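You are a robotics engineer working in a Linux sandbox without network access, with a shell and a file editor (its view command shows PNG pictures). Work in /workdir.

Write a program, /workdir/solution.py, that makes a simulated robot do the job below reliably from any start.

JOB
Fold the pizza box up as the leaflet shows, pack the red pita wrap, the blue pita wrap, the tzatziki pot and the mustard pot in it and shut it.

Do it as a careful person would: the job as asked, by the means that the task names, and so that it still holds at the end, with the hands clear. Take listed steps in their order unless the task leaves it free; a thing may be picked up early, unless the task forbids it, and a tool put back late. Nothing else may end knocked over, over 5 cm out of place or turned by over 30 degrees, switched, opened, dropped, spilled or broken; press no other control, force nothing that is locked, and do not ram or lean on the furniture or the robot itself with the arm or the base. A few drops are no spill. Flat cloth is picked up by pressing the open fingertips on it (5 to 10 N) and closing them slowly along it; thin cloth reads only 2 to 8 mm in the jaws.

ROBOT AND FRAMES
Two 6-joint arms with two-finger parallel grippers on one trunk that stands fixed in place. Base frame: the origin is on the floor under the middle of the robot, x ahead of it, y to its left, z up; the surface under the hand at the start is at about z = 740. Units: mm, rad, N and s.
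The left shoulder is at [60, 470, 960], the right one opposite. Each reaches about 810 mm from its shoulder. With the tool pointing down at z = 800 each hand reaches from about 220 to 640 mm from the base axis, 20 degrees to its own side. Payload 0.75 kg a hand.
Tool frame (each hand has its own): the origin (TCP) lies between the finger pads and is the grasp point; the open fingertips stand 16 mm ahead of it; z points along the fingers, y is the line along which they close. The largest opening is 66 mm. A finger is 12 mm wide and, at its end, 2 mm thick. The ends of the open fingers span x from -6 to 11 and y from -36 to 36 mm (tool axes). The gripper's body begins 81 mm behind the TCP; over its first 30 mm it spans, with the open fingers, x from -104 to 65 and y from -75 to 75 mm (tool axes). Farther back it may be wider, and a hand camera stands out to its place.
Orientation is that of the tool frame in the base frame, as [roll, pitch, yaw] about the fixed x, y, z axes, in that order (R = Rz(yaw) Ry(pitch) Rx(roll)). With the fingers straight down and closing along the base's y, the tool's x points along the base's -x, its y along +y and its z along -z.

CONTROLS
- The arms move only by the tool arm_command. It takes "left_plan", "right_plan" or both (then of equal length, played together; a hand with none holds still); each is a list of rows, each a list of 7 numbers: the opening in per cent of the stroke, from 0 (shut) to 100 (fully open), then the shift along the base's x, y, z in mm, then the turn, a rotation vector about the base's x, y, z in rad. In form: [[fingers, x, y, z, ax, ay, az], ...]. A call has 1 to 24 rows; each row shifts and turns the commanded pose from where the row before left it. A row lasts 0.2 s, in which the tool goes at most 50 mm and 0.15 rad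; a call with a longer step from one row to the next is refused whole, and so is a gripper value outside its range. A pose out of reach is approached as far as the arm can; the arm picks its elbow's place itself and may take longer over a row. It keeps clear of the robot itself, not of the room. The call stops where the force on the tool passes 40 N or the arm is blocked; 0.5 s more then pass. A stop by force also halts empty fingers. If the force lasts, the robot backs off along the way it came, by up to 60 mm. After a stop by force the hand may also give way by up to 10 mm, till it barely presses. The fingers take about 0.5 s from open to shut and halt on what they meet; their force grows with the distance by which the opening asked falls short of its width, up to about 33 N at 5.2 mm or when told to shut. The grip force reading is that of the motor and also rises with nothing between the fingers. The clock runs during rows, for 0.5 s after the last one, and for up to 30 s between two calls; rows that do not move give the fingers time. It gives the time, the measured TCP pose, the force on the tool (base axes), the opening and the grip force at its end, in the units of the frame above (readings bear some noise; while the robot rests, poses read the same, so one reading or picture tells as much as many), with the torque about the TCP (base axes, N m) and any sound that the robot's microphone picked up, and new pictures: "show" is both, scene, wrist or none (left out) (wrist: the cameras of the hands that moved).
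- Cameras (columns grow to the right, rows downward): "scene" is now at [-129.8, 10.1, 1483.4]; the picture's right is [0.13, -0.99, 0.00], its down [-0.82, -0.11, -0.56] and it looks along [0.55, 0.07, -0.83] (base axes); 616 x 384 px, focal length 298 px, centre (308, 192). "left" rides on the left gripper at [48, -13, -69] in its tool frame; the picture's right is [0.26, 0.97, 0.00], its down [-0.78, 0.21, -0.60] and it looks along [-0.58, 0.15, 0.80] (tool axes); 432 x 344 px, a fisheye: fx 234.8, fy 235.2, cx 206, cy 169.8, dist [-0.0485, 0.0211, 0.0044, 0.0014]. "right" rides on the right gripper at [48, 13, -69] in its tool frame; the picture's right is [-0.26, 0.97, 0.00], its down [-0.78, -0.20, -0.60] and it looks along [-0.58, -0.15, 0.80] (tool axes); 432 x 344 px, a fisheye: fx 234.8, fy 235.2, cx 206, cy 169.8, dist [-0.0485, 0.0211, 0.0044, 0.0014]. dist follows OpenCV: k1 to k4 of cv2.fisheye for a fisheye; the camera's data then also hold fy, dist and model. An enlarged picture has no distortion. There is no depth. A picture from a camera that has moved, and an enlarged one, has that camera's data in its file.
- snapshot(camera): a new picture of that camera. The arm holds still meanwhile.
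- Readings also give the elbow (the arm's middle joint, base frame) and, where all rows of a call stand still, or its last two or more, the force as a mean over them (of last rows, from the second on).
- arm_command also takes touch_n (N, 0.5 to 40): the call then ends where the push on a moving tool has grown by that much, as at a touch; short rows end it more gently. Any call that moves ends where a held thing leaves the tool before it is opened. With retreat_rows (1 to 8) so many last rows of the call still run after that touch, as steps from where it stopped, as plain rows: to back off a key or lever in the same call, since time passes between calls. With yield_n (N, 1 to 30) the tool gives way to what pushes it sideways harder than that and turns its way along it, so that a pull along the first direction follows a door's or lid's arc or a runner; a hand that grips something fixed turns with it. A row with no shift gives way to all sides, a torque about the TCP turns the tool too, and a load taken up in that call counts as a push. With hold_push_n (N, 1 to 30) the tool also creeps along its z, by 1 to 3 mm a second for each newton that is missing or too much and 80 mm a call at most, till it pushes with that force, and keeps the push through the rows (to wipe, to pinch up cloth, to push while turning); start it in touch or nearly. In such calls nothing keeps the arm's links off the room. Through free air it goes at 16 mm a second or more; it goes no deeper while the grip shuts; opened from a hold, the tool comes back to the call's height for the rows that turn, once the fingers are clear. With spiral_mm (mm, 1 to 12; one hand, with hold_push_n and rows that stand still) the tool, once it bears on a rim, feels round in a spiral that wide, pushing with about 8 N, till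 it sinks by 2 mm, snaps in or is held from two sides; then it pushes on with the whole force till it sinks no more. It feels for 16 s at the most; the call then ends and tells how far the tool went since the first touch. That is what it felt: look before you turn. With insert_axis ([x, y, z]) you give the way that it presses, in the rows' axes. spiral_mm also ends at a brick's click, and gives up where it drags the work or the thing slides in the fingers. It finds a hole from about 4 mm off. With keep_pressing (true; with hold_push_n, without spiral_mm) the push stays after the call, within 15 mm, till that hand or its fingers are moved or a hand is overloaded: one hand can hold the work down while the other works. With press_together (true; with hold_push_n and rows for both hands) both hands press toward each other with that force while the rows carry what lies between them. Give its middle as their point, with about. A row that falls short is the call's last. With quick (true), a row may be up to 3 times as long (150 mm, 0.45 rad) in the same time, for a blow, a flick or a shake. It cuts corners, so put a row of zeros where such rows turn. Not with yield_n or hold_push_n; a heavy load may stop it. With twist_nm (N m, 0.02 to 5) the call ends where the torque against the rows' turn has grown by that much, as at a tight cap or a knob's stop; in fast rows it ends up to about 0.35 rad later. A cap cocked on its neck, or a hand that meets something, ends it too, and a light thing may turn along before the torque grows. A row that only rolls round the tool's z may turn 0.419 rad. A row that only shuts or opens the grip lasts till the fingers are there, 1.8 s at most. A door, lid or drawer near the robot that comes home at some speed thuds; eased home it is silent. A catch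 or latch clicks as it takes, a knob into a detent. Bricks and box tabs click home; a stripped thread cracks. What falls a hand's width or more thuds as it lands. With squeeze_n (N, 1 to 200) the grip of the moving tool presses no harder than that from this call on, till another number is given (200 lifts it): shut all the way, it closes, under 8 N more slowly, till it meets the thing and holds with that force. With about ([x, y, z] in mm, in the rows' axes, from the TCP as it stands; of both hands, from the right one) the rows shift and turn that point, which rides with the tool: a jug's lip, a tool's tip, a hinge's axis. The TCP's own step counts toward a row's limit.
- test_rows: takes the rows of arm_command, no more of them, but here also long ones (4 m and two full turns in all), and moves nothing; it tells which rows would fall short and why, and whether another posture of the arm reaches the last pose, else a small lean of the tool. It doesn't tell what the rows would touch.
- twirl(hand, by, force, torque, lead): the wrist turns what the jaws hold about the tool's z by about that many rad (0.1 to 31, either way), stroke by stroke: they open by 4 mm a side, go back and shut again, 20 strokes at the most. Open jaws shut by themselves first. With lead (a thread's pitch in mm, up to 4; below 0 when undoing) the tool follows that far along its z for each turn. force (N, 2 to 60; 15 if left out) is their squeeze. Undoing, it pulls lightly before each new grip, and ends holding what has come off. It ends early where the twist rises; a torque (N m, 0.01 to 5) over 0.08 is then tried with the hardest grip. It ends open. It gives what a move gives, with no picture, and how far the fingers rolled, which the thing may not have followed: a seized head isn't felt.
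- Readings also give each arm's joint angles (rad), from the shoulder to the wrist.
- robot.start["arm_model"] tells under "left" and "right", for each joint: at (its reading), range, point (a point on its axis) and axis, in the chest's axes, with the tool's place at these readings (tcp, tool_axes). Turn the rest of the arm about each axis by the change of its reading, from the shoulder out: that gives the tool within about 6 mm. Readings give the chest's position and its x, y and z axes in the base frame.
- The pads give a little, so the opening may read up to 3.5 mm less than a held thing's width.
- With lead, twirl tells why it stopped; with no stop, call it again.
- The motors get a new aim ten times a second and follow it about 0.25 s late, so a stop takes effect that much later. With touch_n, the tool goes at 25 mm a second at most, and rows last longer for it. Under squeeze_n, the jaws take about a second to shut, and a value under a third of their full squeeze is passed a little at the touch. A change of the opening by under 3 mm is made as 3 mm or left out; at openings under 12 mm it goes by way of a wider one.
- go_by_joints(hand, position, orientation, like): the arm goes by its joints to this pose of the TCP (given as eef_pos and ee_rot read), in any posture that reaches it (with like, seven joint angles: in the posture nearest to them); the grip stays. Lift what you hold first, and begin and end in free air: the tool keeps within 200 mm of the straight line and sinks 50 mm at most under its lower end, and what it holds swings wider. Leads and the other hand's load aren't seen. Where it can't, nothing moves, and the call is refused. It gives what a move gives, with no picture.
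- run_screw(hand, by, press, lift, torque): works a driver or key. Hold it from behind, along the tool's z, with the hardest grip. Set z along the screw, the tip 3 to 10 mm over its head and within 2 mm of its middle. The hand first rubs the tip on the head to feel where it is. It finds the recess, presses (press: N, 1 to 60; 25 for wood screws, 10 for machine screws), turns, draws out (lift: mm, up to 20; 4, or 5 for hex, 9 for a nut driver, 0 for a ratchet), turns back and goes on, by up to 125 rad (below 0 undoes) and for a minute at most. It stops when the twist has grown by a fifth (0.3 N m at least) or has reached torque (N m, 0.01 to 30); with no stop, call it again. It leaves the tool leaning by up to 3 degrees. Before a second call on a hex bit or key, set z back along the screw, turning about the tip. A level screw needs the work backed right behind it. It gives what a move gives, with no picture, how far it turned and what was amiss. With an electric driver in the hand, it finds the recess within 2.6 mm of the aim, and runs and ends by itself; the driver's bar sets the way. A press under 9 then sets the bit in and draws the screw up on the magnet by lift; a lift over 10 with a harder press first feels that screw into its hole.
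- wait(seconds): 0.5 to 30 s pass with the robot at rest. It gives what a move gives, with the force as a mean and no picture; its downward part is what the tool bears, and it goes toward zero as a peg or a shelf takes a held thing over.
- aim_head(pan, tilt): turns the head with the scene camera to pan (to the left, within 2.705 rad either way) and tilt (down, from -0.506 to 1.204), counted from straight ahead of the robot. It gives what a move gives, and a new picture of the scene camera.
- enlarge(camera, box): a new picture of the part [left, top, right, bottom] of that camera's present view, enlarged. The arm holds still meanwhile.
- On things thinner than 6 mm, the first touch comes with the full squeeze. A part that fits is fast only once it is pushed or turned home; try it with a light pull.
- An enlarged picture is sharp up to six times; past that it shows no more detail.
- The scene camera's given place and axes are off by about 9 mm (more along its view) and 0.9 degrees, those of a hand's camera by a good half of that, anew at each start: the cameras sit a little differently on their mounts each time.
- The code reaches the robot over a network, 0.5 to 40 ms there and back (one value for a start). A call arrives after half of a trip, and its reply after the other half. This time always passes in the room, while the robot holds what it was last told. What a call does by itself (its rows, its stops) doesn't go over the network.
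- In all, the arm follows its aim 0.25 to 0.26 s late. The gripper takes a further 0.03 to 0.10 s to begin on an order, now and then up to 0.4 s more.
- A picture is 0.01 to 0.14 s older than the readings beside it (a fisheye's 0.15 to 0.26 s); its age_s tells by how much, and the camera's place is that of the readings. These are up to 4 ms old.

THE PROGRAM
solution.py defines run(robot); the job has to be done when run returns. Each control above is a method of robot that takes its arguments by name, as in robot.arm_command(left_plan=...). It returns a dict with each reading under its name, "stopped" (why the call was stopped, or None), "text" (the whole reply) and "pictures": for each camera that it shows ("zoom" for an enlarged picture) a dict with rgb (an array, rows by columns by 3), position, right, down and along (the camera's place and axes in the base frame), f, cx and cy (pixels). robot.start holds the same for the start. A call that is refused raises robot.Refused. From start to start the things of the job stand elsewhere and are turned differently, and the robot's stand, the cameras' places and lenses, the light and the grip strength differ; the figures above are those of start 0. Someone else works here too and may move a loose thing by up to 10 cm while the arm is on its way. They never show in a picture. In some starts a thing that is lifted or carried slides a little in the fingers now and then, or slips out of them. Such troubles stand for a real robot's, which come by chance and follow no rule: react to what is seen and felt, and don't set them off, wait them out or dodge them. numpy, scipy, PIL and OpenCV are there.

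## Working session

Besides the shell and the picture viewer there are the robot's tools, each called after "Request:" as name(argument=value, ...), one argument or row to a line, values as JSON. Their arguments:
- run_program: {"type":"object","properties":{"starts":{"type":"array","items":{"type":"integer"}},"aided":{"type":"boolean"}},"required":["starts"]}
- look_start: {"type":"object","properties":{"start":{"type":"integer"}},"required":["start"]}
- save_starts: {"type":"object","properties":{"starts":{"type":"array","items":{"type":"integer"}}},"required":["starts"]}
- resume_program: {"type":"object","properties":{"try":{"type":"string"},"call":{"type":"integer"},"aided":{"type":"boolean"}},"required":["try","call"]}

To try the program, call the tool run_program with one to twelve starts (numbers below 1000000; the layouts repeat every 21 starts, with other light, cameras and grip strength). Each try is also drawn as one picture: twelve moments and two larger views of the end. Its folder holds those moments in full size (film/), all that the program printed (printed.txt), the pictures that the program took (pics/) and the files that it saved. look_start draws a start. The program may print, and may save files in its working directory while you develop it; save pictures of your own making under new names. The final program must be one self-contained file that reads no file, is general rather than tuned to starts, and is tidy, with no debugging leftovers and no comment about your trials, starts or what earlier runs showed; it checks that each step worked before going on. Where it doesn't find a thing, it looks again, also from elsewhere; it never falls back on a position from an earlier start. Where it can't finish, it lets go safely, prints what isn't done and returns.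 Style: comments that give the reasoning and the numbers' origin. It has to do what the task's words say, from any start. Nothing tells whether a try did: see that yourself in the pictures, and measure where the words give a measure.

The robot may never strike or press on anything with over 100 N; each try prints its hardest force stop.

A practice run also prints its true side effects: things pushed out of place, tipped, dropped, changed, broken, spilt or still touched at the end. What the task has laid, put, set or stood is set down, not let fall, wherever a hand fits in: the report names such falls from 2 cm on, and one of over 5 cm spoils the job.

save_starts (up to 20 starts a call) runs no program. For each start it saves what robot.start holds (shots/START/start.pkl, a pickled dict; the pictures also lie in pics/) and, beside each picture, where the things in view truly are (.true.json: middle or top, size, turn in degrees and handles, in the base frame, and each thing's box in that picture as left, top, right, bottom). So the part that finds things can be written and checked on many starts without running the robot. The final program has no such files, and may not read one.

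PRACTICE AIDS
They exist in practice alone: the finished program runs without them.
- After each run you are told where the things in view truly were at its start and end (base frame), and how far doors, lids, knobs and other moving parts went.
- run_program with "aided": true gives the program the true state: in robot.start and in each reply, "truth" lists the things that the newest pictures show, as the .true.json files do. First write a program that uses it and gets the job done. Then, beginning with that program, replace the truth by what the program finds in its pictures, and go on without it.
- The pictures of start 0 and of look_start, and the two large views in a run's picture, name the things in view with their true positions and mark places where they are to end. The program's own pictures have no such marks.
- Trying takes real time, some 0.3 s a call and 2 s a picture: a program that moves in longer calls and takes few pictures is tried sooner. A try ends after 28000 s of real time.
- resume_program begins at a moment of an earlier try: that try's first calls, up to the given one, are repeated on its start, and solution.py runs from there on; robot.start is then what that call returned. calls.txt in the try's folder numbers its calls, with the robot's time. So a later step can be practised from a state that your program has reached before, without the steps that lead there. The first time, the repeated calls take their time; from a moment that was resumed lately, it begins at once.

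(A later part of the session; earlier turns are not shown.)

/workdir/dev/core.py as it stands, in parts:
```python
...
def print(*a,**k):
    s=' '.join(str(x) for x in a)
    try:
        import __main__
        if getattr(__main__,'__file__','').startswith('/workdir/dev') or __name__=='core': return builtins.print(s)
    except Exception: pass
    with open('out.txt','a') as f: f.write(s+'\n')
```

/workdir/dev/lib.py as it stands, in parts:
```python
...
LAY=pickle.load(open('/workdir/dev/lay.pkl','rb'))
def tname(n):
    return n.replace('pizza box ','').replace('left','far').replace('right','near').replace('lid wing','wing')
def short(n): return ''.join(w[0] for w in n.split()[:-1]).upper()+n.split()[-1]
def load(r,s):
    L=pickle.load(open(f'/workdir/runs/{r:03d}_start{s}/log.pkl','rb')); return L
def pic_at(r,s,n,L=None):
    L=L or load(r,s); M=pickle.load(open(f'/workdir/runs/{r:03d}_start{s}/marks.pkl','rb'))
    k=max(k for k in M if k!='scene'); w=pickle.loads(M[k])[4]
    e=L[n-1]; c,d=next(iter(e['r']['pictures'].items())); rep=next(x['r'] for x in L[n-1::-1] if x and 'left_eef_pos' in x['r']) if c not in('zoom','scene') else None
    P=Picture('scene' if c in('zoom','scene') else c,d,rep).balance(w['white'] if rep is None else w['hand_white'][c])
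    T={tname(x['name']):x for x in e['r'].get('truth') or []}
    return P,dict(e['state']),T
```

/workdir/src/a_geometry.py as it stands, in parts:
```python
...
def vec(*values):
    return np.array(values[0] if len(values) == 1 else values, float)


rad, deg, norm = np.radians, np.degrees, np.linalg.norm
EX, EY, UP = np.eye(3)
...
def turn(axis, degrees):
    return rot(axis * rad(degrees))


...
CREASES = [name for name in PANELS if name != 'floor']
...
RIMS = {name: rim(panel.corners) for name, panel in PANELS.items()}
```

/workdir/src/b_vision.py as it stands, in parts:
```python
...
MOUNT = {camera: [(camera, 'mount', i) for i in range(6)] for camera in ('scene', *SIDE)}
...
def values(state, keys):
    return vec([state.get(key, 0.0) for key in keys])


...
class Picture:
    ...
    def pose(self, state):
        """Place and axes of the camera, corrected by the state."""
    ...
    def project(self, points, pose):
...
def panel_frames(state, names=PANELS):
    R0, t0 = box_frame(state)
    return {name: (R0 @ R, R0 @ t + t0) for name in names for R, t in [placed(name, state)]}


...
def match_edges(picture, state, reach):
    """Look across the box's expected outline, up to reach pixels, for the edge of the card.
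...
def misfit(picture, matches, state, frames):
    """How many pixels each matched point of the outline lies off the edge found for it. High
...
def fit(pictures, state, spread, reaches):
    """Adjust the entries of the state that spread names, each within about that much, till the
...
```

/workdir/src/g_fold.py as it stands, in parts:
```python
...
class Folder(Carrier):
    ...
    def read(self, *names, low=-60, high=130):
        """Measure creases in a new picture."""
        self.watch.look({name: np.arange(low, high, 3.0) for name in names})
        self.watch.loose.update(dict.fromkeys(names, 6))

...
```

```bash
cd /workdir; python3 - <<'E'
exec(open('/workdir/dev/lib.py').read())
np.set_printoptions(precision=1)
L=load(64,0); last=None
for i in range(523,580):
    e=L[i-1]; T={tname(x['name']):x for x in e['r'].get('truth') or []}
    if 'near wing' in T and e['name']!='enlarge':
        c=(T['lid']['centre'] if 'lid' in T else T['near wing']['pivot'],T['pizza box']['centre'],T['pizza box']['yaw'])
        if c!=last: print(i,c,T['near wing']['now'],e['r'].get('left_wrist_force'),e['r'].get('right_wrist_force'),e['aim']['right'][3],e['r'].get('right_finger_gap'))
        last=c
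L=load(62,0)
for n in (131,172,539):
    P,st,T=pic_at(62,0,n,L); st=dict(L[n]['state']); st['near wing']=0; print(n,{k:v for k,v in P.data.items() if k in('f','fy','cx','cy')},L[n-1]['kw'])
    if n>500: st.update({k:90 for k in CREASES if k.endswith(('side','ear','top','front wall','inner wall'))})
    st,q=fit([P],st,{'x':8,'y':8,'yaw':2},(10,6,4,3,3)); M,_=match_edges(P,st,5); F=panel_frames(st)
    print(q,[f'{short(m[0])} {np.median(misfit(P,[m],st,F)):.1f}({len(m[1])})' for m in M if len(m[1])>3])
E
```

```text
523 ([407.0, -174.0, 742.0], [407.0, -17.0, 848.0], 180.0) 0.1 [2.5, -4.3, 26.3] [-3.1, -3.6, 0.5] [0. 0. 0.] 51.2
528 ([407.0, -174.0, 741.0], [407.0, -17.0, 848.0], 180.0) 0.2 [0.9, -4.0, 25.3] [-4.5, -6.1, 15.3] [  0.   0. -14.] 50.8
529 ([407.0, -174.0, 742.0], [407.0, -17.0, 848.0], 180.0) 0.2 [2.2, -3.3, 24.6] [-13.3, -7.1, 12.8] [ 2. -0. -4.] 52.5
531 ([408.0, -173.0, 742.0], [407.0, -16.0, 848.0], -180.0) 0.1 [1.7, -2.9, 23.7] [-6.9, -3.3, 0.5] [ 6.  -0.1 -4. ] 51.8
532 ([409.0, -172.0, 741.0], [407.0, -16.0, 848.0], -179.0) 0.1 [2.2, -3.7, 25.0] [-14.0, -5.9, 24.8] [ 12.   -0.1 -23. ] 52.1
545 ([413.0, -169.0, 741.0], [406.0, -14.0, 848.0], -178.0) 11.3 [1.6, -2.8, 25.6] [-0.2, 1.4, 1.8] [ 12.   -0.1 -23. ] 32.3
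546 ([413.0, -169.0, 742.0], [406.0, -14.0, 848.0], -178.0) 11.3 [1.9, -3.9, 24.4] [-0.7, 1.2, 3.8] [ 12.   -0.1 -23. ] 28.7
547 ([415.0, -167.0, 741.0], [406.0, -12.0, 848.0], -177.0) 11.3 [2.9, -3.7, 24.5] [3.6, 0.4, 5.6] [ 0.  0. -8.] 57.1
548 ([416.0, -166.0, 742.0], [406.0, -12.0, 848.0], -176.0) 11.3 [2.2, -2.7, 24.8] [4.3, 3.0, -1.1] [0. 0. 0.] 66.0
553 ([416.0, -165.0, 742.0], [406.0, -12.0, 848.0], -176.0) 11.3 [3.0, -3.0, 24.5] [0.7, 1.8, 3.3] [0. 0. 0.] 52.1
556 ([416.0, -165.0, 741.0], [406.0, -12.0, 848.0], -176.0) 11.3 [2.7, -2.6, 23.9] [-0.4, -0.8, 15.8] [  0.   0. -14.] 52.1
557 ([416.0, -165.0, 742.0], [406.0, -12.0, 848.0], -176.0) 11.3 [2.6, -2.6, 23.2] [-14.9, -7.1, 16.3] [ 2.   0.1 -4. ] 53.5
559 ([419.0, -163.0, 742.0], [405.0, -11.0, 848.0], -175.0) 11.5 [2.5, -2.2, 21.6] [-4.2, -1.3, -0.4] [ 6.   0.4 -4. ] 52.5
560 ([419.0, -163.0, 741.0], [405.0, -10.0, 848.0], -175.0) 11.1 [2.7, -4.1, 22.7] [-12.8, -5.4, 23.7] [ 12.    0.7 -23. ] 52.8
568 ([420.0, -163.0, 741.0], [405.0, -10.0, 848.0], -175.0) 29.6 [3.6, -3.1, 23.4] [-10.3, -3.2, 20.0] [ 12.    0.7 -23. ] 50.5
570 ([420.0, -162.0, 741.0], [405.0, -10.0, 848.0], -175.0) 36.1 [3.0, -3.1, 23.0] [-13.9, -4.4, 22.4] [ 12.    0.7 -23. ] 45.9
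572 ([421.0, -162.0, 741.0], [405.0, -10.0, 848.0], -174.0) 39.2 [3.9, -2.9, 21.6] [-14.6, -5.2, 23.4] [ 12.    0.7 -23. ] 38.0
573 ([421.0, -161.0, 741.0], [405.0, -10.0, 848.0], -174.0) 38.3 [3.5, -3.2, 23.7] [-9.9, -0.7, 19.1] [ 12.    0.7 -23. ] 37.6
575 ([424.0, -158.0, 741.0], [405.0, -8.0, 848.0], -173.0) 17.1 [2.6, -4.0, 23.8] [2.0, 3.2, 6.7] [ 0.  0. -8.] 56.4
576 ([425.0, -157.0, 742.0], [405.0, -8.0, 848.0], -172.0) 17.1 [3.4, -4.0, 23.3] [4.1, 3.0, -1.8] [0. 0. 0.] 66.0Traceback (most recent call last):
  File "<stdin>", line 12, in <module>
  File "<string>", line 24, in pic_at
StopIteration
```

```bash
cd /workdir; cat > /tmp/e.py <<'E'
exec(open('/workdir/dev/lib.py').read())
np.set_printoptions(precision=1)
for r,s,ns in ((62,0,(134,170,539)),(62,18,(136,151))):
  L=load(r,s)
  for n in ns:
    P,st,T=pic_at(r,s,n,L); st=dict(L[n]['state']); st['near wing']=0; print(n,{k:round(v,1) for k,v in P.data.items() if k in('f','fy','cx','cy')},L[n-1]['kw']['box'],P.size,P.data['along'])
    if n>500: st.update({k:90 for k in CREASES if k.endswith(('side','ear','top','front wall','inner wall'))})
    st,q=fit([P],st,{'x':8,'y':8,'yaw':2},(10,6,4,3,3)); M,_=match_edges(P,st,5); F=panel_frames(st)
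    print(q,[f'{short(m[0])} {np.median(misfit(P,[m],st,F)):.1f}({len(m[1])})' for m in M if len(m[1])>3])
  print(values(st,MOUNT['scene'])*[1,1,1,57.3,57.3,57.3])
E
python3 /tmp/e.py | sed "s/np.float64//g; s/'//g"
```

```text
134 {f: 616.7, cx: 264.6, cy: 114.5} [180, 137, 478, 322] [616. 384.] [ 0.6  0.  -0.8]
[(0.9861751152073732)] [Iwall -0.1(56), Lflap 0.3(11), Fside 0.1(27), FBear 0.7(14), Fwing -0.5(29), Nside -0.1(51), NFear 0.4(23)]
170 {f: 753.2, cx: 310.5, cy: 166.8} [185, 126, 429, 278] [616. 384.] [ 0.6  0.  -0.8]
[(0.8521939953810623)] [Iwall -0.0(70), lid -0.6(4), Lflap -0.0(60), Fside -0.5(52), FFear -0.4(23), FBear 0.2(22), Fwing -1.5(53), Nside -0.4(52), NFear 0.4(23), NBear 0.4(22), Nwing -1.9(53)]
539 {f: 775.4, cx: 101.4, cy: 216.7} [269, 109, 506, 256] [616. 384.] [ 0.6  0.  -0.8]
[(0.8018867924528302)] [floor 0.2(75), Fwall 0.1(49), Wtop -0.3(5), Iwall -0.1(47), Bwall -1.0(19), lid -0.6(6), Lflap 0.0(60), Fside -0.5(9), FFear -0.3(7), Fwing -2.7(50), Nside -0.4(22), Nwing -0.3(55)]
[ 3.2 -4.9 16.1  0.6 -0.7  0.4]
136 {f: 751.6, cx: 229.3, cy: 133.3} [222, 142, 453, 286] [616. 384.] [ 0.6  0.  -0.8]
[(0.9862068965517241)] [Iwall 0.0(69), Lflap -0.0(42), Fside 0.2(30), FFear -0.4(5), FBear 0.8(22), Fwing -0.5(36), Nside -0.1(50), NFear 0.4(23), NBear 0.2(6), Nwing -1.7(4)]
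151 {f: 761.5, cx: 316.1, cy: 175.8} [191, 127, 419, 269] [616. 384.] [ 0.6  0.  -0.8]
[(0.9287356321839081)] [Iwall -0.1(70), lid -0.2(5), Lflap -0.2(60), Fside -0.3(52), FFear -0.3(23), FBear 0.6(22), Fwing -1.2(53), Nside -0.2(52), NFear 0.5(23), NBear 0.2(22), Nwing -1.6(53)]
[12.4 -6.4  3.2 -0.  -0.8 -0.4]
```

```bash
cd /workdir; cat > /tmp/e.py <<'E'
exec(open('/workdir/dev/lib.py').read())
np.set_printoptions(precision=1)
from collections import defaultdict
for r,s in ((62,0),(62,18)):
  L=load(r,s); acc=defaultdict(list); end=next(i for i,e in enumerate(L) if ('left','joint',0) in e['state']); cal=L[end]['state']
  views=[(n,cal) for n in range(1,end+1) if L[n-1]['name']=='snapshot']+[(n,L[n-1]['state']) for n in range(end,260) if L[n-1]['name']=='snapshot' and not L[n-1]['state'].get('near side')and n>150]
  for n,st in views:
    P,_,T=pic_at(r,s,n,L); M,_=match_edges(P,st,6); F=panel_frames(st); pose=P.pose(st)
    for m in M:
        name,flat=m[:2]
        if not len(flat): continue
        res=misfit(P,[m],st,F); pts=flat@F[name][0].T+F[name][1]
        idx=[np.argmin(norm(RIMS[name][0][:,:2]-f[:2],axis=1)) for f in flat]; al=RIMS[name][1][idx]; nrm=np.c_[-al[:,1],al[:,0],0*al[:,0]]
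        sc=np.abs(((P.project(pts+nrm@F[name][0].T,pose)-P.project(pts,pose))*m[3]).sum(1))
        for a,x,k in zip(al,res,sc):
            if k>0.6: acc[(short(name),tuple(np.round(a[:2],1).tolist()))].append(-x/k)
  print(s,'; '.join(f'{k[0]}{k[1]} {np.median(v):.1f}({len(v)})' for k,v in sorted(acc.items()) if len(v)>25))
E
python3 /tmp/e.py | sed "s/np.float64//g; s/'//g"; python3 - <<'E'
exec(open('/workdir/dev/lib.py').read())
import json
for k in (4,0):
  L=LAY[k]; b=L['pizza box']; R=turn(UP,b['yaw']%360-180)
  t=json.load(open(glob.glob(f'/workdir/shots/{k}/**/*scene*.true.json',recursive=True)[0]))
  for x in t if isinstance(t,list) else t['things']:
    if 'wing' in x['name'] or 'side' in x['name'] and 'pivot' in x or 'flap' in x['name']: print(x['name'],*[((vec(x[key]).reshape(-1,3)[0]-b['centre'])@R)[:2].round(1) for key in('centre','pivot','handles') if key in x])
E
```

```text
0 FBear(-1.0, 0.0) 0.5(103); FBear(-0.4, -0.9) -1.3(44); FBear(0.0, -1.0) -1.1(99); FFear(1.0, 0.0) -0.3(28); Fside(0.0, -1.0) -0.3(290); Fwing(0.0, -1.0) 0.5(184); Fwing(0.5, -0.9) 0.3(47); Fwing(0.6, -0.8) 0.5(48); Fwing(0.7, -0.7) 0.4(42); Iwall(0.1, 1.0) -0.3(102); Iwall(1.0, 0.0) -0.0(238); NBear(0.0, 1.0) 0.1(36); NFear(0.0, 1.0) -0.4(113); NFear(0.4, 0.9) -0.7(42); NFear(1.0, 0.0) 0.0(57); Nside(0.0, 1.0) 0.1(494)
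18 FBear(-1.0, 0.0) -0.6(57); FBear(-0.4, -0.9) -2.2(41); FBear(0.0, -1.0) -1.3(45); FFear(1.0, 0.0) 0.1(36); Fside(0.0, -1.0) -0.3(124); Fwing(0.0, -1.0) 0.0(125); Fwing(0.6, -0.8) 0.7(27); Iwall(0.1, -1.0) -0.7(44); Iwall(0.1, 1.0) 0.0(102); Iwall(1.0, 0.0) -0.1(304); Lflap(-1.0, 0.0) 0.7(41); NBear(0.0, 1.0) -0.1(43); NFear(0.0, 1.0) -0.2(102); NFear(0.4, 0.9) -0.5(40); NFear(1.0, 0.0) -0.3(52); Nside(0.0, 1.0) 0.1(458)
pizza box right lid wing [-118. -260.] [ -99. -257.] [-132. -271.]
pizza box right side [-126.    0.] [-102.    0.]
pizza box left lid wing [ 115. -262.] [  95. -258.] [ 128. -273.]
pizza box lid flap [  -3. -379.] [  -2. -359.] [  -3. -392.]
pizza box left lid wing [ 116.8 -261.3] [  96.6 -257.8] [ 130.2 -272.5]
pizza box left side [127.   -0.7] [102.   -0.8]
```

```bash
cd /workdir && ls && wc -l src/*.py && cat src/a_geometry.py
```

```text
__pycache__
dev
pics
runs
shots
solution.py
src
start0
v
  208 src/a_geometry.py
  249 src/b_vision.py
  107 src/b_wares.py
  175 src/c_arms.py
  105 src/d_watch.py
  167 src/e_bench.py
  229 src/f_carry.py
  455 src/g_fold.py
   35 src/h_run.py
    8 src/x_collect.py
   72 src/z_debug.py
 1810 total
"""Fold a pizza box as its leaflet shows, pack two wraps and two pots in it and shut it.

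Units are mm, N and s. Angles of creases and of the tool are in degrees, joint angles and
rotation vectors in rad.

The box frame has its origin on the table under the middle of the box's floor. Y points to
the front wall and X to the far side; the box is worked on with X along the robot's x.
"""
from collections import namedtuple
from itertools import product

import cv2
import numpy as np
from scipy.ndimage import map_coordinates
from scipy.optimize import least_squares
from scipy.spatial.transform import Rotation


# ------------------------------------------------------------------------------ geometry

def vec(*values):
    return np.array(values[0] if len(values) == 1 else values, float)


rad, deg, norm = np.radians, np.degrees, np.linalg.norm
EX, EY, UP = np.eye(3)
TABLE = 740.0


def unit(v):
    return vec(v) / norm(v)


def rot(v):
    """Matrix of a rotation vector."""
    return cv2.Rodrigues(vec(v))[0]


def rotvec(R):
    return Rotation.from_matrix(R).as_rotvec()


def turn(axis, degrees):
    return rot(axis * rad(degrees))


def axes(z, y):
    """Tool axes with the fingers along z, closing as nearly as possible along y."""
    z = unit(z)
    y = unit(y - z * (z @ y))
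    return np.stack([np.cross(y, z), y, z], 1)


def tool(closing, lean=(1, 0), tilt=0):
    """Tool axes with the fingers pointing down and, by tilt, in the level direction lean."""
    z = unit([*lean, 0]) * np.sin(rad(tilt)) - UP * np.cos(rad(tilt))
    return axes(z, vec(*closing, 0))


def leaning(lean, tilt):
    """As tool, with the jaws closing across the lean and the hand's bulky side uppermost."""
    return tool((-lean[1], lean[0]), lean, tilt)


# ------------------------------------------------------------------------------ the arms

SIDE = {'left': 1, 'right': -1}
SHOULDER = {hand: vec(60, 470 * side, 960) for hand, side in SIDE.items()}
# Link lengths and joint ranges as robot.start["arm_model"] gives them.
UPPER_ARM, ELBOW_OFFSET, FOREARM, HAND = 300.0, 59.55, 300.0, 199.7
JOINT_MIN = vec(-3.054, -1.815, 0.035, -3.054, -1.832, -3.054)
JOINT_MAX = vec(3.054, 1.221, 3.106, 3.054, 2.199, 3.054)
LINK_TO_TOOL = vec([0, 0, 1], [0, 1, 0], [-1, 0, 0])
STROKE = 66.0
TIP = vec(2, 0, 16)     # middle of the shut fingertips, in tool axes
# Corners of the gripper's body, of its camera bracket and of the wrist, in tool axes.
HAND_CORNERS = vec([(x, y, z) for x in (-30, 30) for y in (-75, 75) for z in (-66, -100)]
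                   + [(x, y, z) for x in (-112, 65) for y in (-25, 25) for z in (-80, -135)]
                   + [(x, y, -230) for x in (-32, 32) for y in (-32, 32)] + [TIP])


def forward(hand, q, jacobian=False):
    """Position and axes of the TCP at the joint angles q, or the Jacobian there."""
    s = -SIDE[hand]
    waist = rot(UP * s * q[0])
    elbow = SHOULDER[hand] + waist @ rot(EY * q[1]) @ vec(ELBOW_OFFSET, 0, UPPER_ARM)
    forearm = waist @ rot(EY * (q[1] + q[2] - np.pi / 2))
    wrist = elbow + forearm[:, 0] * FOREARM
    bent = forearm @ rot(EX * s * q[3]) @ rot(EY * q[4])
    p = wrist + bent[:, 0] * HAND
    if not jacobian:
        return p, bent @ rot(EX * s * q[5]) @ LINK_TO_TOOL
    about = vec(s * UP, waist[:, 1], waist[:, 1], s * forearm[:, 0], bent[:, 1], s * bent[:, 0])
    at = vec(SHOULDER[hand], SHOULDER[hand], elbow, wrist, wrist, wrist)
    return np.c_[np.cross(about, p - at), about].T


def inverse(hand, p, R):
    """Joint angles (elbow up) for a pose of the TCP, or None beyond the arm's length."""
    s = -SIDE[hand]
    w = p - R[:, 2] * HAND - SHOULDER[hand]
    yaw, r, d = np.arctan2(w[1], w[0]), np.hypot(w[0], w[1]), norm(w)
    upper = np.hypot(UPPER_ARM, ELBOW_OFFSET)
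    if d > upper + FOREARM - 0.5:
        return None
    rise = np.arctan2(w[2], r) + np.arccos((upper ** 2 + d * d - FOREARM ** 2) / (2 * upper * d))
    shoulder = np.pi / 2 - rise - np.arctan2(ELBOW_OFFSET, UPPER_ARM)
    pitch = np.arctan2(upper * np.sin(rise) - w[2], r - upper * np.cos(rise))
    M = (rot(UP * yaw) @ rot(EY * pitch)).T @ R @ LINK_TO_TOOL.T
    return vec(s * yaw, shoulder, pitch + np.pi / 2 - shoulder, s * np.arctan2(M[1, 0], -M[2, 0]),
               np.arccos(np.clip(M[0, 0], -1, 1)), s * np.arctan2(M[0, 1], M[0, 2]))


def slack(hand, p, R):
    """How far, in about rad, a pose is from a joint's limit, a stretched arm or a straight wrist."""
    q = inverse(hand, p, R)
    if q is None:
        return -9.0
    stretch = (590 - norm(p - R[:, 2] * HAND - SHOULDER[hand])) / 150
    return min(stretch, (q - JOINT_MIN).min(), (JOINT_MAX - q).min(), q[4] - 0.2)


def surroundings(p, R):
    """By how much the hand keeps off the robot's platform, which reaches to x = 165 and z = 830,
    and off the strip along the table's back in which the leaflet stands, leaning backwards."""
    x, y, z = (HAND_CORNERS @ R.T + p).T
    return (np.maximum(x - 195, z - 880).min(),
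            np.max([615 + 0.3 * (z - TABLE) - x, y - 200, -480 - y, z - 1030], 0).min())


def read_pose(reply, hand):
    """Pose of the TCP as the motors' readings give it."""
    return vec(reply[hand + '_eef_pos']), Rotation.from_euler('xyz', reply[hand + '_ee_rot']).as_matrix()


# ------------------------------------------------------------------------------ the blank

CARD = 3.2      # thickness
Panel = namedtuple('Panel', 'parent hinge out corners')


def blank_panels():
    """The blank's panels as measured flat: each with the panel it hangs on, a point of that
    crease, the direction from the crease to its free edge, and its corners."""
    def both(half):
        return half + [(-x, y) for x, y in half[::-1]]

    panels = {
        'floor': (None, (0, 0), (0, 1), both([(101.5, 106.5), (101.5, -106.5)])),
        'front wall': ('floor', (0, 106.5), (0, 1), both([(103, 155.7), (103, 106.5)])),
        'wall top': ('front wall', (0, 155.7), (0, 1), both([(99.6, 162.4), (99.8, 155.7)])),
        'inner wall': ('wall top', (0, 162.4), (0, 1),
                       both([(40, 211), (41, 214), (73, 214), (74, 211), (96.5, 211), (99.6, 162.4)])),
        'back wall': ('floor', (0, -106.5), (0, -1), both([(103, -106.5), (103, -155.6)])),
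        'lid': ('back wall', (0, -155.6), (0, -1), both([(98.3, -155.6), (98.3, -359.5)])),
        'lid flap': ('lid', (0, -358.6), (0, -1), both([(91.8, -358.6), (80.5, -400.5)]))}
    for side, s in (('far', 1), ('near', -1)):
        def mirror(corners):
            return [(s * x, y) for x, y in corners][::s]

        wall = side + ' side'
        panels[wall] = ('floor', (s * 101.5, 0), (s, 0),
                        mirror([(151.2, 104), (151.2, -104), (101.5, -104), (101.5, 104)]))
        panels[side + ' front ear'] = (wall, (s * 127, 103.3), (0, 1), mirror(
            [(105, 164.5), (140.5, 164.5), (149.7, 144), (149.7, 103.3), (104.7, 103.3)]))
        panels[side + ' back ear'] = (wall, (s * 127, -103.3), (0, -1), mirror(
            [(149.7, -103.3), (149.7, -141), (140.5, -161), (104.5, -161), (104.7, -103.3)]))
        panels[side + ' wing'] = ('lid', (s * 97, -270), (s, 0), mirror(
            [(97, -162.5), (108, -167), (119, -178), (129, -193), (136.7, -208), (136.7, -337.5), (97, -352.5)]))
    return {name: Panel(parent, vec(*hinge, CARD / 2), vec(*out, 0), vec(corners))
            for name, (parent, hinge, out, corners) in panels.items()}


PANELS = blank_panels()
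CREASES = [name for name in PANELS if name != 'floor']


def placed(name, angles):
    """Rotation and shift that take a panel from the flat blank to its place in the box frame.
    The angle "tipped" turns the whole box backwards about the back wall's crease."""
    panel = PANELS[name]
    if panel.parent is None:
        R, hinge = turn(EX, angles.get('tipped', 0)), PANELS['back wall'].hinge
        return R, hinge - R @ hinge
    R0, t0 = placed(panel.parent, angles)
    angle = angles.get(name, 0) + (angles.get('tipped', 0) if name == 'back wall' else 0)
    R = turn(vec(panel.out[1], -panel.out[0], 0), angle)
    return R0 @ R, R0 @ (panel.hinge - R @ panel.hinge) + t0


def box_frame(state):
    """Axes and origin of the box frame in the base frame."""
    return turn(UP, state['yaw']), vec(state['x'], state['y'], TABLE)


def rim(corners, step=4):
    """Points along a clockwise polygon, its direction at each, and which are clear of a corner."""
    points, along, plain = [], [], []
    for a, b in zip(corners, np.roll(corners, -1, 0)):
        n = int(norm(b - a) / step) + 1
        points += [a + (b - a) * k / n for k in range(n)]
        along += [unit(b - a)] * n
        plain += [k > 0 for k in range(n)]
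    flat = np.zeros(len(points))
    return np.c_[points, flat], np.c_[along, flat], np.array(plain)


RIMS = {name: rim(panel.corners) for name, panel in PANELS.items()}
```

```bash
cd /workdir && cat src/g_fold.py
```

```text
# ------------------------------------------------------------------------------ folding
#
# A crease that was held for 7 s springs back to 0.6 of the angle it was bent to, so each panel
# is bent far past upright. A fresh crease takes up to 8 N at the panel's edge, which would
# move the box, so the other hand holds it.

SETTING_TIME = 7
# Where the box's floor lies while its tray is folded and while its lid is: there both arms
# reach all that they must with their wrists off the platform and off the leaflet.
TRAY_PLACE, LID_PLACE = Place(405, 146, (150, -150)), Place(413, 80, (100, -300))
# For each panel that is pried off the table: the hand, a point of the crease, the panel's
# width there, how far inside the crease the inner finger stands, and the outer finger.
PRIES = {'near side': ('left', (-101.5, 0), 49.7, 10, 1),
         'far side': ('left', (101.5, 45), 49.7, 8, 1),
         'wall top': ('left', (0, 155.7), 55.3, 6.3, 1),
         'near wing': ('right', (-97, -290), 39.7, 12, -1),
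         'far wing': ('right', (97, -290), 39.7, 12, -1),
         'lid flap': ('right', (0, -358.6), 41.9, 12, -1)}
TRAY = {name: 90 for name in CREASES if name.endswith(('side', 'ear', 'top', 'front wall', 'inner wall'))}
SIGN = {'near': -1, 'far': 1, 'front': 1, 'back': -1}
SQUEEZE1 = 15; SQUEEZE2 = 15; PULL = 12; TRACE = False  #D


class Folder(Carrier):
    """The leaflet's steps."""

    def angle(self, name):
        return self.state.get(name, 0)

    def expect(self, angles, spread=8):
        self.state.update(angles)
        self.watch.loose.update(dict.fromkeys(angles, spread))

    def fix(self, angles):
        """Take creases as known that can no longer move."""
        self.state.update(angles)
        self.watch.loose = {name: spread for name, spread in self.watch.loose.items() if name not in angles}

    def read(self, *names, low=-60, high=130):
        """Measure creases in a new picture."""
        self.watch.look({name: np.arange(low, high, 3.0) for name in names})
        self.watch.loose.update(dict.fromkeys(names, 6))

    def confirm(self, name, least):
        if self.angle(name) < least:
            raise Setback(f'the {name} stands at only {self.angle(name):.0f} degrees')

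    def look_around(self):
        self.arms.park(*SIDE, height=240)
        # From here the scene camera has the whole table in view.
        self.watch.aim_head(0.08, 0.95)
        self.watch.survey()

    def move_to(self, place):
        self.withdraw(*SIDE)
        self.watch.look()
        self.clear_way([place, LID_PLACE])
        for _ in range(3):
            if self.off_place(place) > 10:
                self.drag(place)
        if self.off_place(place) > 16:
            raise Setback('the box does not slide into place')

    def settle_at(self, place):
        """Work drifts the box; 16 mm is what the arms' reach allows."""
        self.watch.look()
        if self.off_place(place) > 16:
            self.move_to(place)

    def pry(self, name):
        """Lift a panel that lies flat, too thin to get a finger under. One fingertip stands on the
        card inside the crease and the other on the table against the panel's edge. The jaws
        squeeze, too lightly to buckle it, and roll up about the inner tip, so that the edge
        rides on the outer pad; the crease gives way between them."""
        hand, crease, width, inside, outer = PRIES[name]
        arms, out, crease, span = self.arms, PANELS[name].out, vec(*crease, 0), width + inside

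        def at(roll, z, shift, press=0, pull=0, gap=span, asked=None):
            c, s = np.cos(rad(roll)), np.sin(rad(roll))
            return self.aim(crease + out * (shift - inside) + UP * z, axes(out * s - UP * c, outer * (out * c + UP * s)),
                            gap if asked is None else asked, -UP * press - out * pull, TIP - EY * outer * gap / 2)

        def tip(finger):
            return self.where(hand, TIP + EY * finger * outer * arms.gap(hand) / 2) - crease

        # Feel the table with the outer tip, 7 mm off the edge, then the card with the inner one.
        self.reach(**{hand: lambda: at(-6, 11.4, 7)})
        log = f'pry {name} {wrist_check(self, hand)}'  #D
        arms.go(hand, at(-6, 5.8, 7), at(-6, 5.8, 7, 14), step=3)
        table = tip(1)[2]
        arms.go(hand, *(at(roll, 2.4, 7, 14) for roll in (-2.5, 0, 0)), step=3, swing=0.03)
        card = tip(-1)[2]
        level = deg(np.arcsin((table - card) / span)) - 0.1
        log += f' zo={table:.1f} zi={card:.1f} out={tip(1) @ out - width:.1f}'  #D
        # Slide the outer tip along the table up to the edge.
        arms.go(hand, at(level - 2, card + 2, 7, 4), at(level - 2, card + 2, -2, 4, 2), step=2, swing=0.03)
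        for pull in (4, 6, 8):
            log += f' {tip(1) @ out - width:.1f}/{tip(1)[2] - table:.1f}'  #D
            if tip(1) @ out - width > -0.5:
                arms.go(hand, at(level - 2, card + 2, -2, 4, pull), step=2)
        shift = tip(1) @ out - width
        arms.go(hand, at(level - 2, card + 2, shift, 12, 3), at(level, card, shift, 23, PULL), swing=0.02)

        def pinch(roll, gap=span):
            return at(roll, card, shift, 23, 6 if again else PULL, gap, asked=span - 22)

        # The first, small bend loosens the crease; the second begins with the edge well up the pad.
        wide = min(STROKE, span + 6)
        for again, squeeze, bend, rows, least_gap in ((False, SQUEEZE1, 22, 9, span - 10), (True, 8, 38, 16, span - 16)):
            if again:
                level += 1
                arms.go(hand, at(level, card, shift, 12, 0, wide), at(level, card, shift, 23, 0, wide), swing=0.06)
            arms.go(hand, *[pinch(level)] * 4, step=2, squeeze_n=squeeze)
            for _ in range(5):
                before = arms.gap(hand)
                arms.wait(0.5)
                if before - arms.gap(hand) < 0.3:
                    break
            log += f' | seat d={-tip(-1) @ out:.0f} g={arms.gap(hand)}'  #D
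            for _ in range(0 if again else 4):
                # Both tips have to be down, or the outer one slips over the edge.
                outer_up, inner_up = tip(1)[2] - table, tip(-1)[2] - card
                log += f' {outer_up:.1f}/{inner_up:.1f}'  #D
                if outer_up < 0.15 and inner_up < 0.25:
                    break
                level -= np.clip(1.3 * deg((outer_up - inner_up) / span), -0.7, 0.7)
                arms.go(hand, pinch(level), pinch(level))
            rolls = [pinch(roll, span - again * roll / 6) for roll in np.linspace(level, bend, rows + 1)[1:]]
            if TRACE and not again:  #D
                peek(self, name)  #D
                for k, r in enumerate(rolls):  #D
                    arms.go(hand, r, swing=0.07, **({'squeeze_n': SQUEEZE2} if k == 2 else {}))  #D
                    note(arms, f"   {k} g={arms.gap(hand)} grip={arms.reply[hand + '_grip_force']} o={tip(1)[2] - table:.1f} i={tip(-1)[2] - card:.1f} d={-tip(-1) @ out:.1f} F={vec(arms.reply[hand + '_wrist_force'])} a={_TRUTH[name]['now']}")  #D
                rolls = rolls[-1:] * 3  #D
            arms.go(hand, *rolls[:2], swing=0.07)
            arms.go(hand, *rolls[2:], swing=0.07, squeeze_n=squeeze if again else SQUEEZE2)
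            holds = arms.gap(hand) > least_gap
            log += f' [{bend}: g={arms.gap(hand)} d={-tip(-1) @ out:.0f}]'  #D
            if holds:
                arms.wait(3)
            # The inner tip stays where it is while the jaws open.
            arms.go(hand, Aim(push=-8 * UP), *(at(bend, card, shift, 8, 0, gap) for gap in [*np.arange(arms.gap(hand) + 4, wide - 2, 5), wide]))
            if not holds:
                break
        note(arms, log)  #D
        arms.go(hand, *(at(roll, card + dz, 0, gap=STROKE) for roll, dz in ((bend, 0), (bend, 10), (0.6 * bend, 50))),
                squeeze_n=200)
        arms.park(hand)
        self.expect({name: 30 * holds})
        self.read(name, low=0, high=60)

    def raise_edge(self, name, least=18):
        for _ in range(3):
            if self.angle(name) < least:
                self.pry(name)
        self.confirm(name, least)

    def stroke(self, hand, name, spot, R, finger, sink, start, end, force, most, tolerance):
        """Bend a pried panel over to the angle end with the inside of one finger on its free edge,
        pushing harder, up to most, till it is there. Hold it and let it back."""
        arms = self.arms

        def at(angle, force=0, inward=0):
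            aim = self.on(name, {name: angle}, spot, R, force, finger, 60, sink)
            return aim._replace(push=aim.push - box_frame(self.state)[0] @ placed(name, {name: angle})[0] @ PANELS[name].out * inward)

        def outside():
            return at(start)._replace(p=at(start).p + box_frame(self.state)[0] @ PANELS[name].out * 10)

        self.reach(**{hand: outside})
        # While the panel is low, a push towards the crease keeps the finger against its edge.
        arms.go(hand, *(at(angle, np.interp(angle, (start, start + 20, 130, end), (1.5, 3.5, 5, force)),
                           np.interp(angle, (50, 70), (5, 0))) for angle in [*range(start, end, 6), end]), step=6)
        for _ in range(8):
            push = arms.aim[hand].push
            short = arms.lag(hand) @ unit(push)
            if short < tolerance or norm(push) >= most:
                break
            arms.go(hand, *[Aim(push=push + unit(push) * np.clip(1.2 * short, 2, 6))] * 2)
        note(arms, f'stroke {name} short={short:.1f} F={norm(push):.0f} {peek(self, name)}')  #D
        arms.wait(SETTING_TIME)
        arms.go(hand, *(at(angle) for angle in range(end, 80, -12)), step=8)
        arms.lift(hand, 60)
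        arms.park(hand)

    def side_tool(self, side):
        return tool((-1, 0), (0, -1), 15 if side == 'far' else 0)

    def pry_side(self, side):
        self.settle_at(TRAY_PLACE)
        self.raise_edge(side + ' side')

    def fold_side(self, side):
        name, sign = side + ' side', SIGN[side]
        self.pry_side(side)
        self.hold((0, -90))
        self.stroke('left', name, (sign * 151.2, 50), self.side_tool(side), -sign, 15, 22, 163, 14, 30, 0.7)
        # Bent that far, the wall sets its ears on the flat card and so turns them outwards.
        self.expect({name: 95, side + ' front ear': -40, side + ' back ear': -40})
        self.read(name, low=0)
        self.confirm(name, 78)

    def fold_ear(self, side, end):
        """Turn an ear in with one finger, while the other finger backs the side wall."""
        arms, wall, name, sx, sy = self.arms, side + ' side', f'{side} {end} ear', SIGN[side], SIGN[end]
        # The hand leans more for the far back ear, which it would not reach otherwise.
        lean = ((0.5, -0.87), 22) if name == 'far back ear' else ((1, 0), 8)
        bend, gap = (138 if end == 'front' else 152), 56

        def at(angle, wall_angle, force=0, off=0):
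            # The fingers sink as they go, so that their friction keeps the tray down. If it
            # tipped backwards, a back ear would catch on the edge of the back wall.
            spot = sx * np.interp(angle, (-50, 30), (133, 124)), sy * 144
            angles = {wall: wall_angle, name: angle}
            wall_R, wall_t = placed(wall, angles)
            for heading in rad(np.arange(75, -70, -1)):
                R = tool(sy * vec(sx * np.sin(heading), sy * np.cos(heading)), *lean)
                p, normal = against(name, angles, spot, R, sy, gap)
                other = (p - normal * off + finger_points(-sy, gap) @ R.T - wall_t) @ wall_R
                if other[sx * other[:, 0] < 151.2, 2].min() < CARD + off:
                    break
            return self.on(name, angles, spot, R, force, sy, gap, off=off)

        self.settle_at(TRAY_PLACE)
        self.read(name)
        start, upright = int(min(self.angle(name), 50)) - 10, self.angle(wall)
        self.hold((0, -90) if end == 'front' else (0, -290))
        self.reach(left=lambda: at(start, upright, off=8))
        # The wall is drawn out to 84 degrees: past 93, the ear's corner catches on the floor.
        arms.go('left', *(at(angle, np.interp(angle, (start, start + 35), (upright, 84)), 1.5)
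                          for angle in [*range(start + 10, bend, 10), bend]), step=6)
        note(arms, f'ear {name} from {start} {upright:.0f} lag={arms.lag("left")} {peek(self, name)}')  #D
        arms.wait(SETTING_TIME)
        arms.go('left', *(at(angle, np.interp(angle, (60, 110), (96, 86))) for angle in range(bend, 60, -12)), step=8)
        arms.lift('left', 60)
        self.withdraw(*(('left',) if end == 'front' else SIDE))
        self.expect({name: 82, wall: 85})
        self.read(name)
        self.confirm(name, 62)

    def pry_front(self):
        self.let_go()
        self.arms.park('right')
        self.settle_at(TRAY_PLACE)
        self.raise_edge('wall top', 14)

    def straighten_side(self, side):
        """Nudge a side wall upright, so that its ear stands behind the rising front wall."""
        name, sign = side + ' side', SIGN[side]

        def at(angle, force=0):
            return self.on(name, {name: angle}, (sign * 151.2, 60), self.side_tool(side), force, -sign, 60, 15)

        self.reach(left=lambda: at(68))
        self.arms.go('left', at(80), *[at(95, 3)] * 3, step=4)
        self.arms.go('left', at(80), step=4)
        self.arms.lift('left', 60)
        self.expect({name: 90})

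    def raise_front(self):
        """Take the pried inner wall between the jaws and pull the front wall up by it."""
        arms = self.arms

        def scoop(y, z):
            return self.aim((0, y, z), axes(vec(0, -1, -1), vec(0, 1, -1)), 26, point=TIP + 13 * EY)

        def grip(wall, curl, gap):
            # The lower pad stays on the card while the jaws are open.
            R, t = placed('inner wall', {'front wall': wall, 'wall top': 0.4 * curl, 'inner wall': 0.6 * curl})
            point = TIP + EY * max(gap - CARD, 0) / 2
            return self.aim(R @ vec(0, 196, CARD / 2) + t, axes(-R[:, 1], -R[:, 2]), gap, point=point)

        self.settle_at(TRAY_PLACE)
        self.hold((0, -30), flipped=True)
        for side in ('near', 'far'):
            self.straighten_side(side)
        self.reach(left=lambda: scoop(222, 4))
        arms.go('left', scoop(199, 3.5), step=4)
        arms.go('left', scoop(199, 10), scoop(196, 18), grip(0, 45, 26), step=4)
        arms.go('left', *(grip(0, 45, gap) for gap in (20, 14, 8, 0, 0, 0)), step=4)
        note(arms, f'front grip {arms.gap("left")} {peek(self, "inner wall")}')  #D
        arms.go('left', *(grip(wall, np.interp(wall, (0, 60, 94), (45, 20, 10)), 0) for wall in range(4, 95, 6)),
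                step=6, swing=0.06)
        note(arms, f'front raised {arms.gap("left")} {arms.lag("left")} {peek(self, "front wall")}')  #D
        arms.wait(SETTING_TIME)
        arms.go('left', *(grip(wall, 10, 0) for wall in range(88, 55, -6)), *[Aim(gap=20)] * 3, step=6, swing=0.06)
        self.withdraw('left')
        self.expect({'front wall': 49, 'wall top': 10, 'inner wall': 20})
        self.read('front wall', low=0)
        self.confirm('front wall', 35)

    def roll_front(self):
        """Roll the inner wall over the ears with the outer finger, then pinch it home: the inner
        finger stays outside the front wall and so takes the force."""
        arms = self.arms

        def at(wall, curl, gap=None, force=0, tilt=0, off=0):
            angles, R = {'front wall': wall, 'wall top': curl / 2, 'inner wall': curl / 2}, tool((0, 1), (0, -1), tilt)
            if gap is None:
                gap = 110 - (against('inner wall', angles, (0, 198), R, -1)[0] + R @ TIP)[1]
            return self.on('inner wall', angles, (0, 198), R, force, -1, gap, off=off)

        def astride(gap, z, asked=None):
            return self.aim((0, 109 - gap / 2, z), tool((0, 1)), gap if asked is None else asked)

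        self.hold((0, -30), flipped=True)
        self.reach(left=lambda: at(53, 10, 50, 0, 20, 12))
        arms.go('left', *(at(53 + 37 * k, 10 + 25 * k, 50, 3 * k, 20) for k in np.linspace(0, 1, 9)), step=5)
        arms.go('left', *(at(90, curl, 50, 6, np.interp(curl, (35, 90), (20, 0))) for curl in range(42, 106, 7)), step=5)
        arms.go('left', *(at(90, curl, None, 3 if curl > 130 else 6) for curl in (112, 120, 128, 136, 143, 150)), step=5)
        note(arms, f'rolled {arms.lag("left")} {peek(self, "")}')  #D
        arms.go('left', astride(34, 18), astride(39, 11), astride(39, 8), step=4)
        mark(self, 'pinch_home')  #D
        self.pinch_home()

    def pinch_home(self):
        arms = self.arms

        def astride(gap, z, asked=None, force=0):
            return self.aim((0, 109 - gap / 2, z), tool((0, 1)), gap if asked is None else asked, -UP * force)

        try:
            arms.go('left', *(astride(gap, z) for gap, z in ((35, 8), (31, 8), (27, 8), (23, 8), (19, 9), (15, 10))),
                    *[astride(9, 11, 0)] * 4)
        except Setback as s:
            note(arms, 'pinch stop', s)  #D
            arms.go('left', *[astride(9, 11, 0)] * 4)
        note(arms, f'pinch {arms.gap("left")} {self.where("left")} {peek(self, "")}')  #D
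        arms.wait(2)
        arms.go('left', *[astride(9, 11, 0)] * 3, squeeze_n=8)
        note(arms, f'light {arms.gap("left")} {self.where("left")} {peek(self, "")}')  #D
        arms.go('left', astride(9, 3.2, 0, 8), *[astride(9, 3.2, 0, 14)] * 3, step=2)
        note(arms, f'rubbed {arms.gap("left")} {self.where("left")} {peek(self, "")}')  #D
        arms.go('left', *[astride(9, 8, 46)] * 4, squeeze_n=200)
        note(arms, f'opened {arms.gap("left")} {self.where("left")} {peek(self, "")}')  #D
        arms.lift('left', 70)
        self.withdraw(*SIDE)
        self.fix(TRAY)
        self.watch.look()

    def latch(self):
        """Press the rolled wall down, so that its two tabs are right home in the floor."""
        def at(z, force=0):
            return self.aim((0, 102.5, z), tool((1, 0)), 0, -UP * force)

        self.reach(left=lambda: at(62))
        self.arms.go('left', at(53), at(52, 14), *[at(51, 24)] * 3, step=3)
        note(self.arms, f'press {self.where("left")} {peek(self, "")}')  #D
        self.arms.lift('left', 40)
        self.arms.park('left')
        if self.arms.clicks < 2:
            raise Setback('the tabs have not both clicked')

    def on_front(self, tipped, force=0, off=0):
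        """The left fingertips on the outside of the front wall of the tipped tray."""
        R, t = placed('floor', {'tipped': tipped})
        return self.aim(R @ vec(0, 109.6 + off, 34) + t, tool((0, 1), (0, -1), 45), 0, -R[:, 1] * force)

    def tip_up(self):
        """Fold the back wall up by tipping the tray onto it. The lid stays flat on the table, where
        its wings and flap can be pried, and the left hand pins the box by the tray's top."""
        arms = self.arms
        self.settle_at(LID_PLACE)
        self.hold((0, -146), flipped=True)
        self.reach(left=lambda: self.on_front(0, off=10))
        arms.go('left', self.on_front(0), *[self.on_front(0, 8)] * 2, step=4)
        arms.go('left', *(self.on_front(angle, 8) for angle in range(5, 91, 5)), step=10)
        arms.go('left', self.on_front(90, 24))
        self.state['tipped'] = 90
        self.let_go()
        self.withdraw('right')
        self.held_at = 'left'
        self.read('tipped', low=0, high=100)
        self.confirm('tipped', 75)
        self.fix({'tipped': 90, **TRAY})

    def recover(self):
        if self.held_at == 'left' and self.angle('tipped'):
            self.arms.go('left', Aim(push=-24 * UP))
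            self.withdraw('right')
        else:
            self.state['tipped'] = 0
            super().recover()

    def fold_rim(self, name):
        """Fold one of the lid's wings or its flap."""
        self.raise_edge(name)
        if name == 'lid flap':
            self.stroke('right', name, (0, -400.5), tool((0, 1)), -1, 10, 30, 170, 8, 14, 1)
        else:
            sign = SIGN[name.split()[0]]
            self.stroke('right', name, (sign * 136.7, -240), tool((1, 0), (0, 1), 25), sign, 10, 30, 158, 7, 14, 1)
        self.expect({name: 92})
        self.read(name, low=0)
        self.confirm(name, 78)

    def lower_tray(self):
        """Let the tray down again, with the lid pinned so that it cannot fall."""
        R = leaning((0.3, 0.95), 35)
        self.reach(right=lambda: self.aim((0, -230, 12), R))
        self.arms.go('right', *(self.aim((0, -230, on_card(R)), R, 0, -UP * force) for force in (0, 15)), step=6)
        self.arms.go('left', *(self.on_front(angle, 3) for angle in range(90, -1, -5)), self.on_front(0, off=15), step=8)
        note(self.arms, f'lowered {peek(self, "")}')  #D
        self.arms.go('right', Aim(push=NO_PUSH), Aim(self.arms.aim['right'].p + UP * 70), step=5)
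        self.held_at = None
        self.arms.park(*SIDE, height=190)
        self.state['tipped'] = 0
        self.expect({'back wall': 20, 'lid': 0}, 5)
        self.read('back wall', low=0, high=70)

    def shut(self):
        """Swing the lid over with the right fingertips under its end, the left hand holding the tray."""
        arms, R, start = self.arms, leaning((0.3, 0.95), 45), self.angle('back wall') + self.angle('lid')

        def on_wall(gap, rise=0):
            return self.aim((0, 103.2, 44 + rise), tool((0, 1)), gap, point=np.zeros(3))

        def on_lid(swing, force=0, off=0):
            angles = {'back wall': min(swing, 90), 'lid': max(swing - 90, 0)}
            return self.on('lid', angles, (0, np.interp(swing, (60, 100), (-348, -338))), R, force, off=off)

        def behind_lid():
            aim = on_lid(start, off=12)
            return aim._replace(p=aim.p - box_frame(self.state)[0] @ EY * 40)

        self.reach(left=lambda: on_wall(30, 30))
        arms.go('left', on_wall(30), step=6)
        arms.go('left', *[on_wall(0)] * 6, squeeze_n=20)
        note(arms, f'wall grip {arms.gap("left")}')  #D
        self.watch.look()
        self.held_at = 'left'
        self.reach(190, right=behind_lid)
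        arms.go('right', on_lid(start, off=12), step=8)
        arms.go('right', *(on_lid(swing, 1) for swing in np.linspace(start, 120, 22)[1:]), step=10)
        note(arms, f'lid 120 {peek(self, "")}')  #D
        # The left hand has to make way for the flap.
        arms.go('left', *[on_wall(30)] * 3, on_wall(30, 40), step=10, squeeze_n=200)
        arms.park('left')
        self.held_at = None
        for a, b in ((120, 145), (145, 162), (162, 172), (172, 180)):
            arms.go('right', *(on_lid(swing, 2) for swing in np.linspace(a, b, 6)[1:]), step=5)
            note(arms, f'lid {b} {arms.lag("right")} {peek(self, "")}')  #D
        arms.go('right', *[on_lid(180, 6)] * 3, *[on_lid(180, 12)] * 3)
        note(arms, f'lid pressed {self.where("right")} {peek(self, "")}')  #D
        arms.wait(SETTING_TIME)
        arms.go('right', on_lid(180), on_lid(170), on_lid(160), step=3)
        arms.lift('right', 100)
        arms.park('right', height=210)
        self.expect({'back wall': 90, 'lid': 90, 'near wing': 90, 'far wing': 90, 'lid flap': 90}, 2)
        arms.wait(10)
        self.read('lid', low=30, high=96)
        angles(arms, 'END')  #D
        self.confirm('lid', 84)
```

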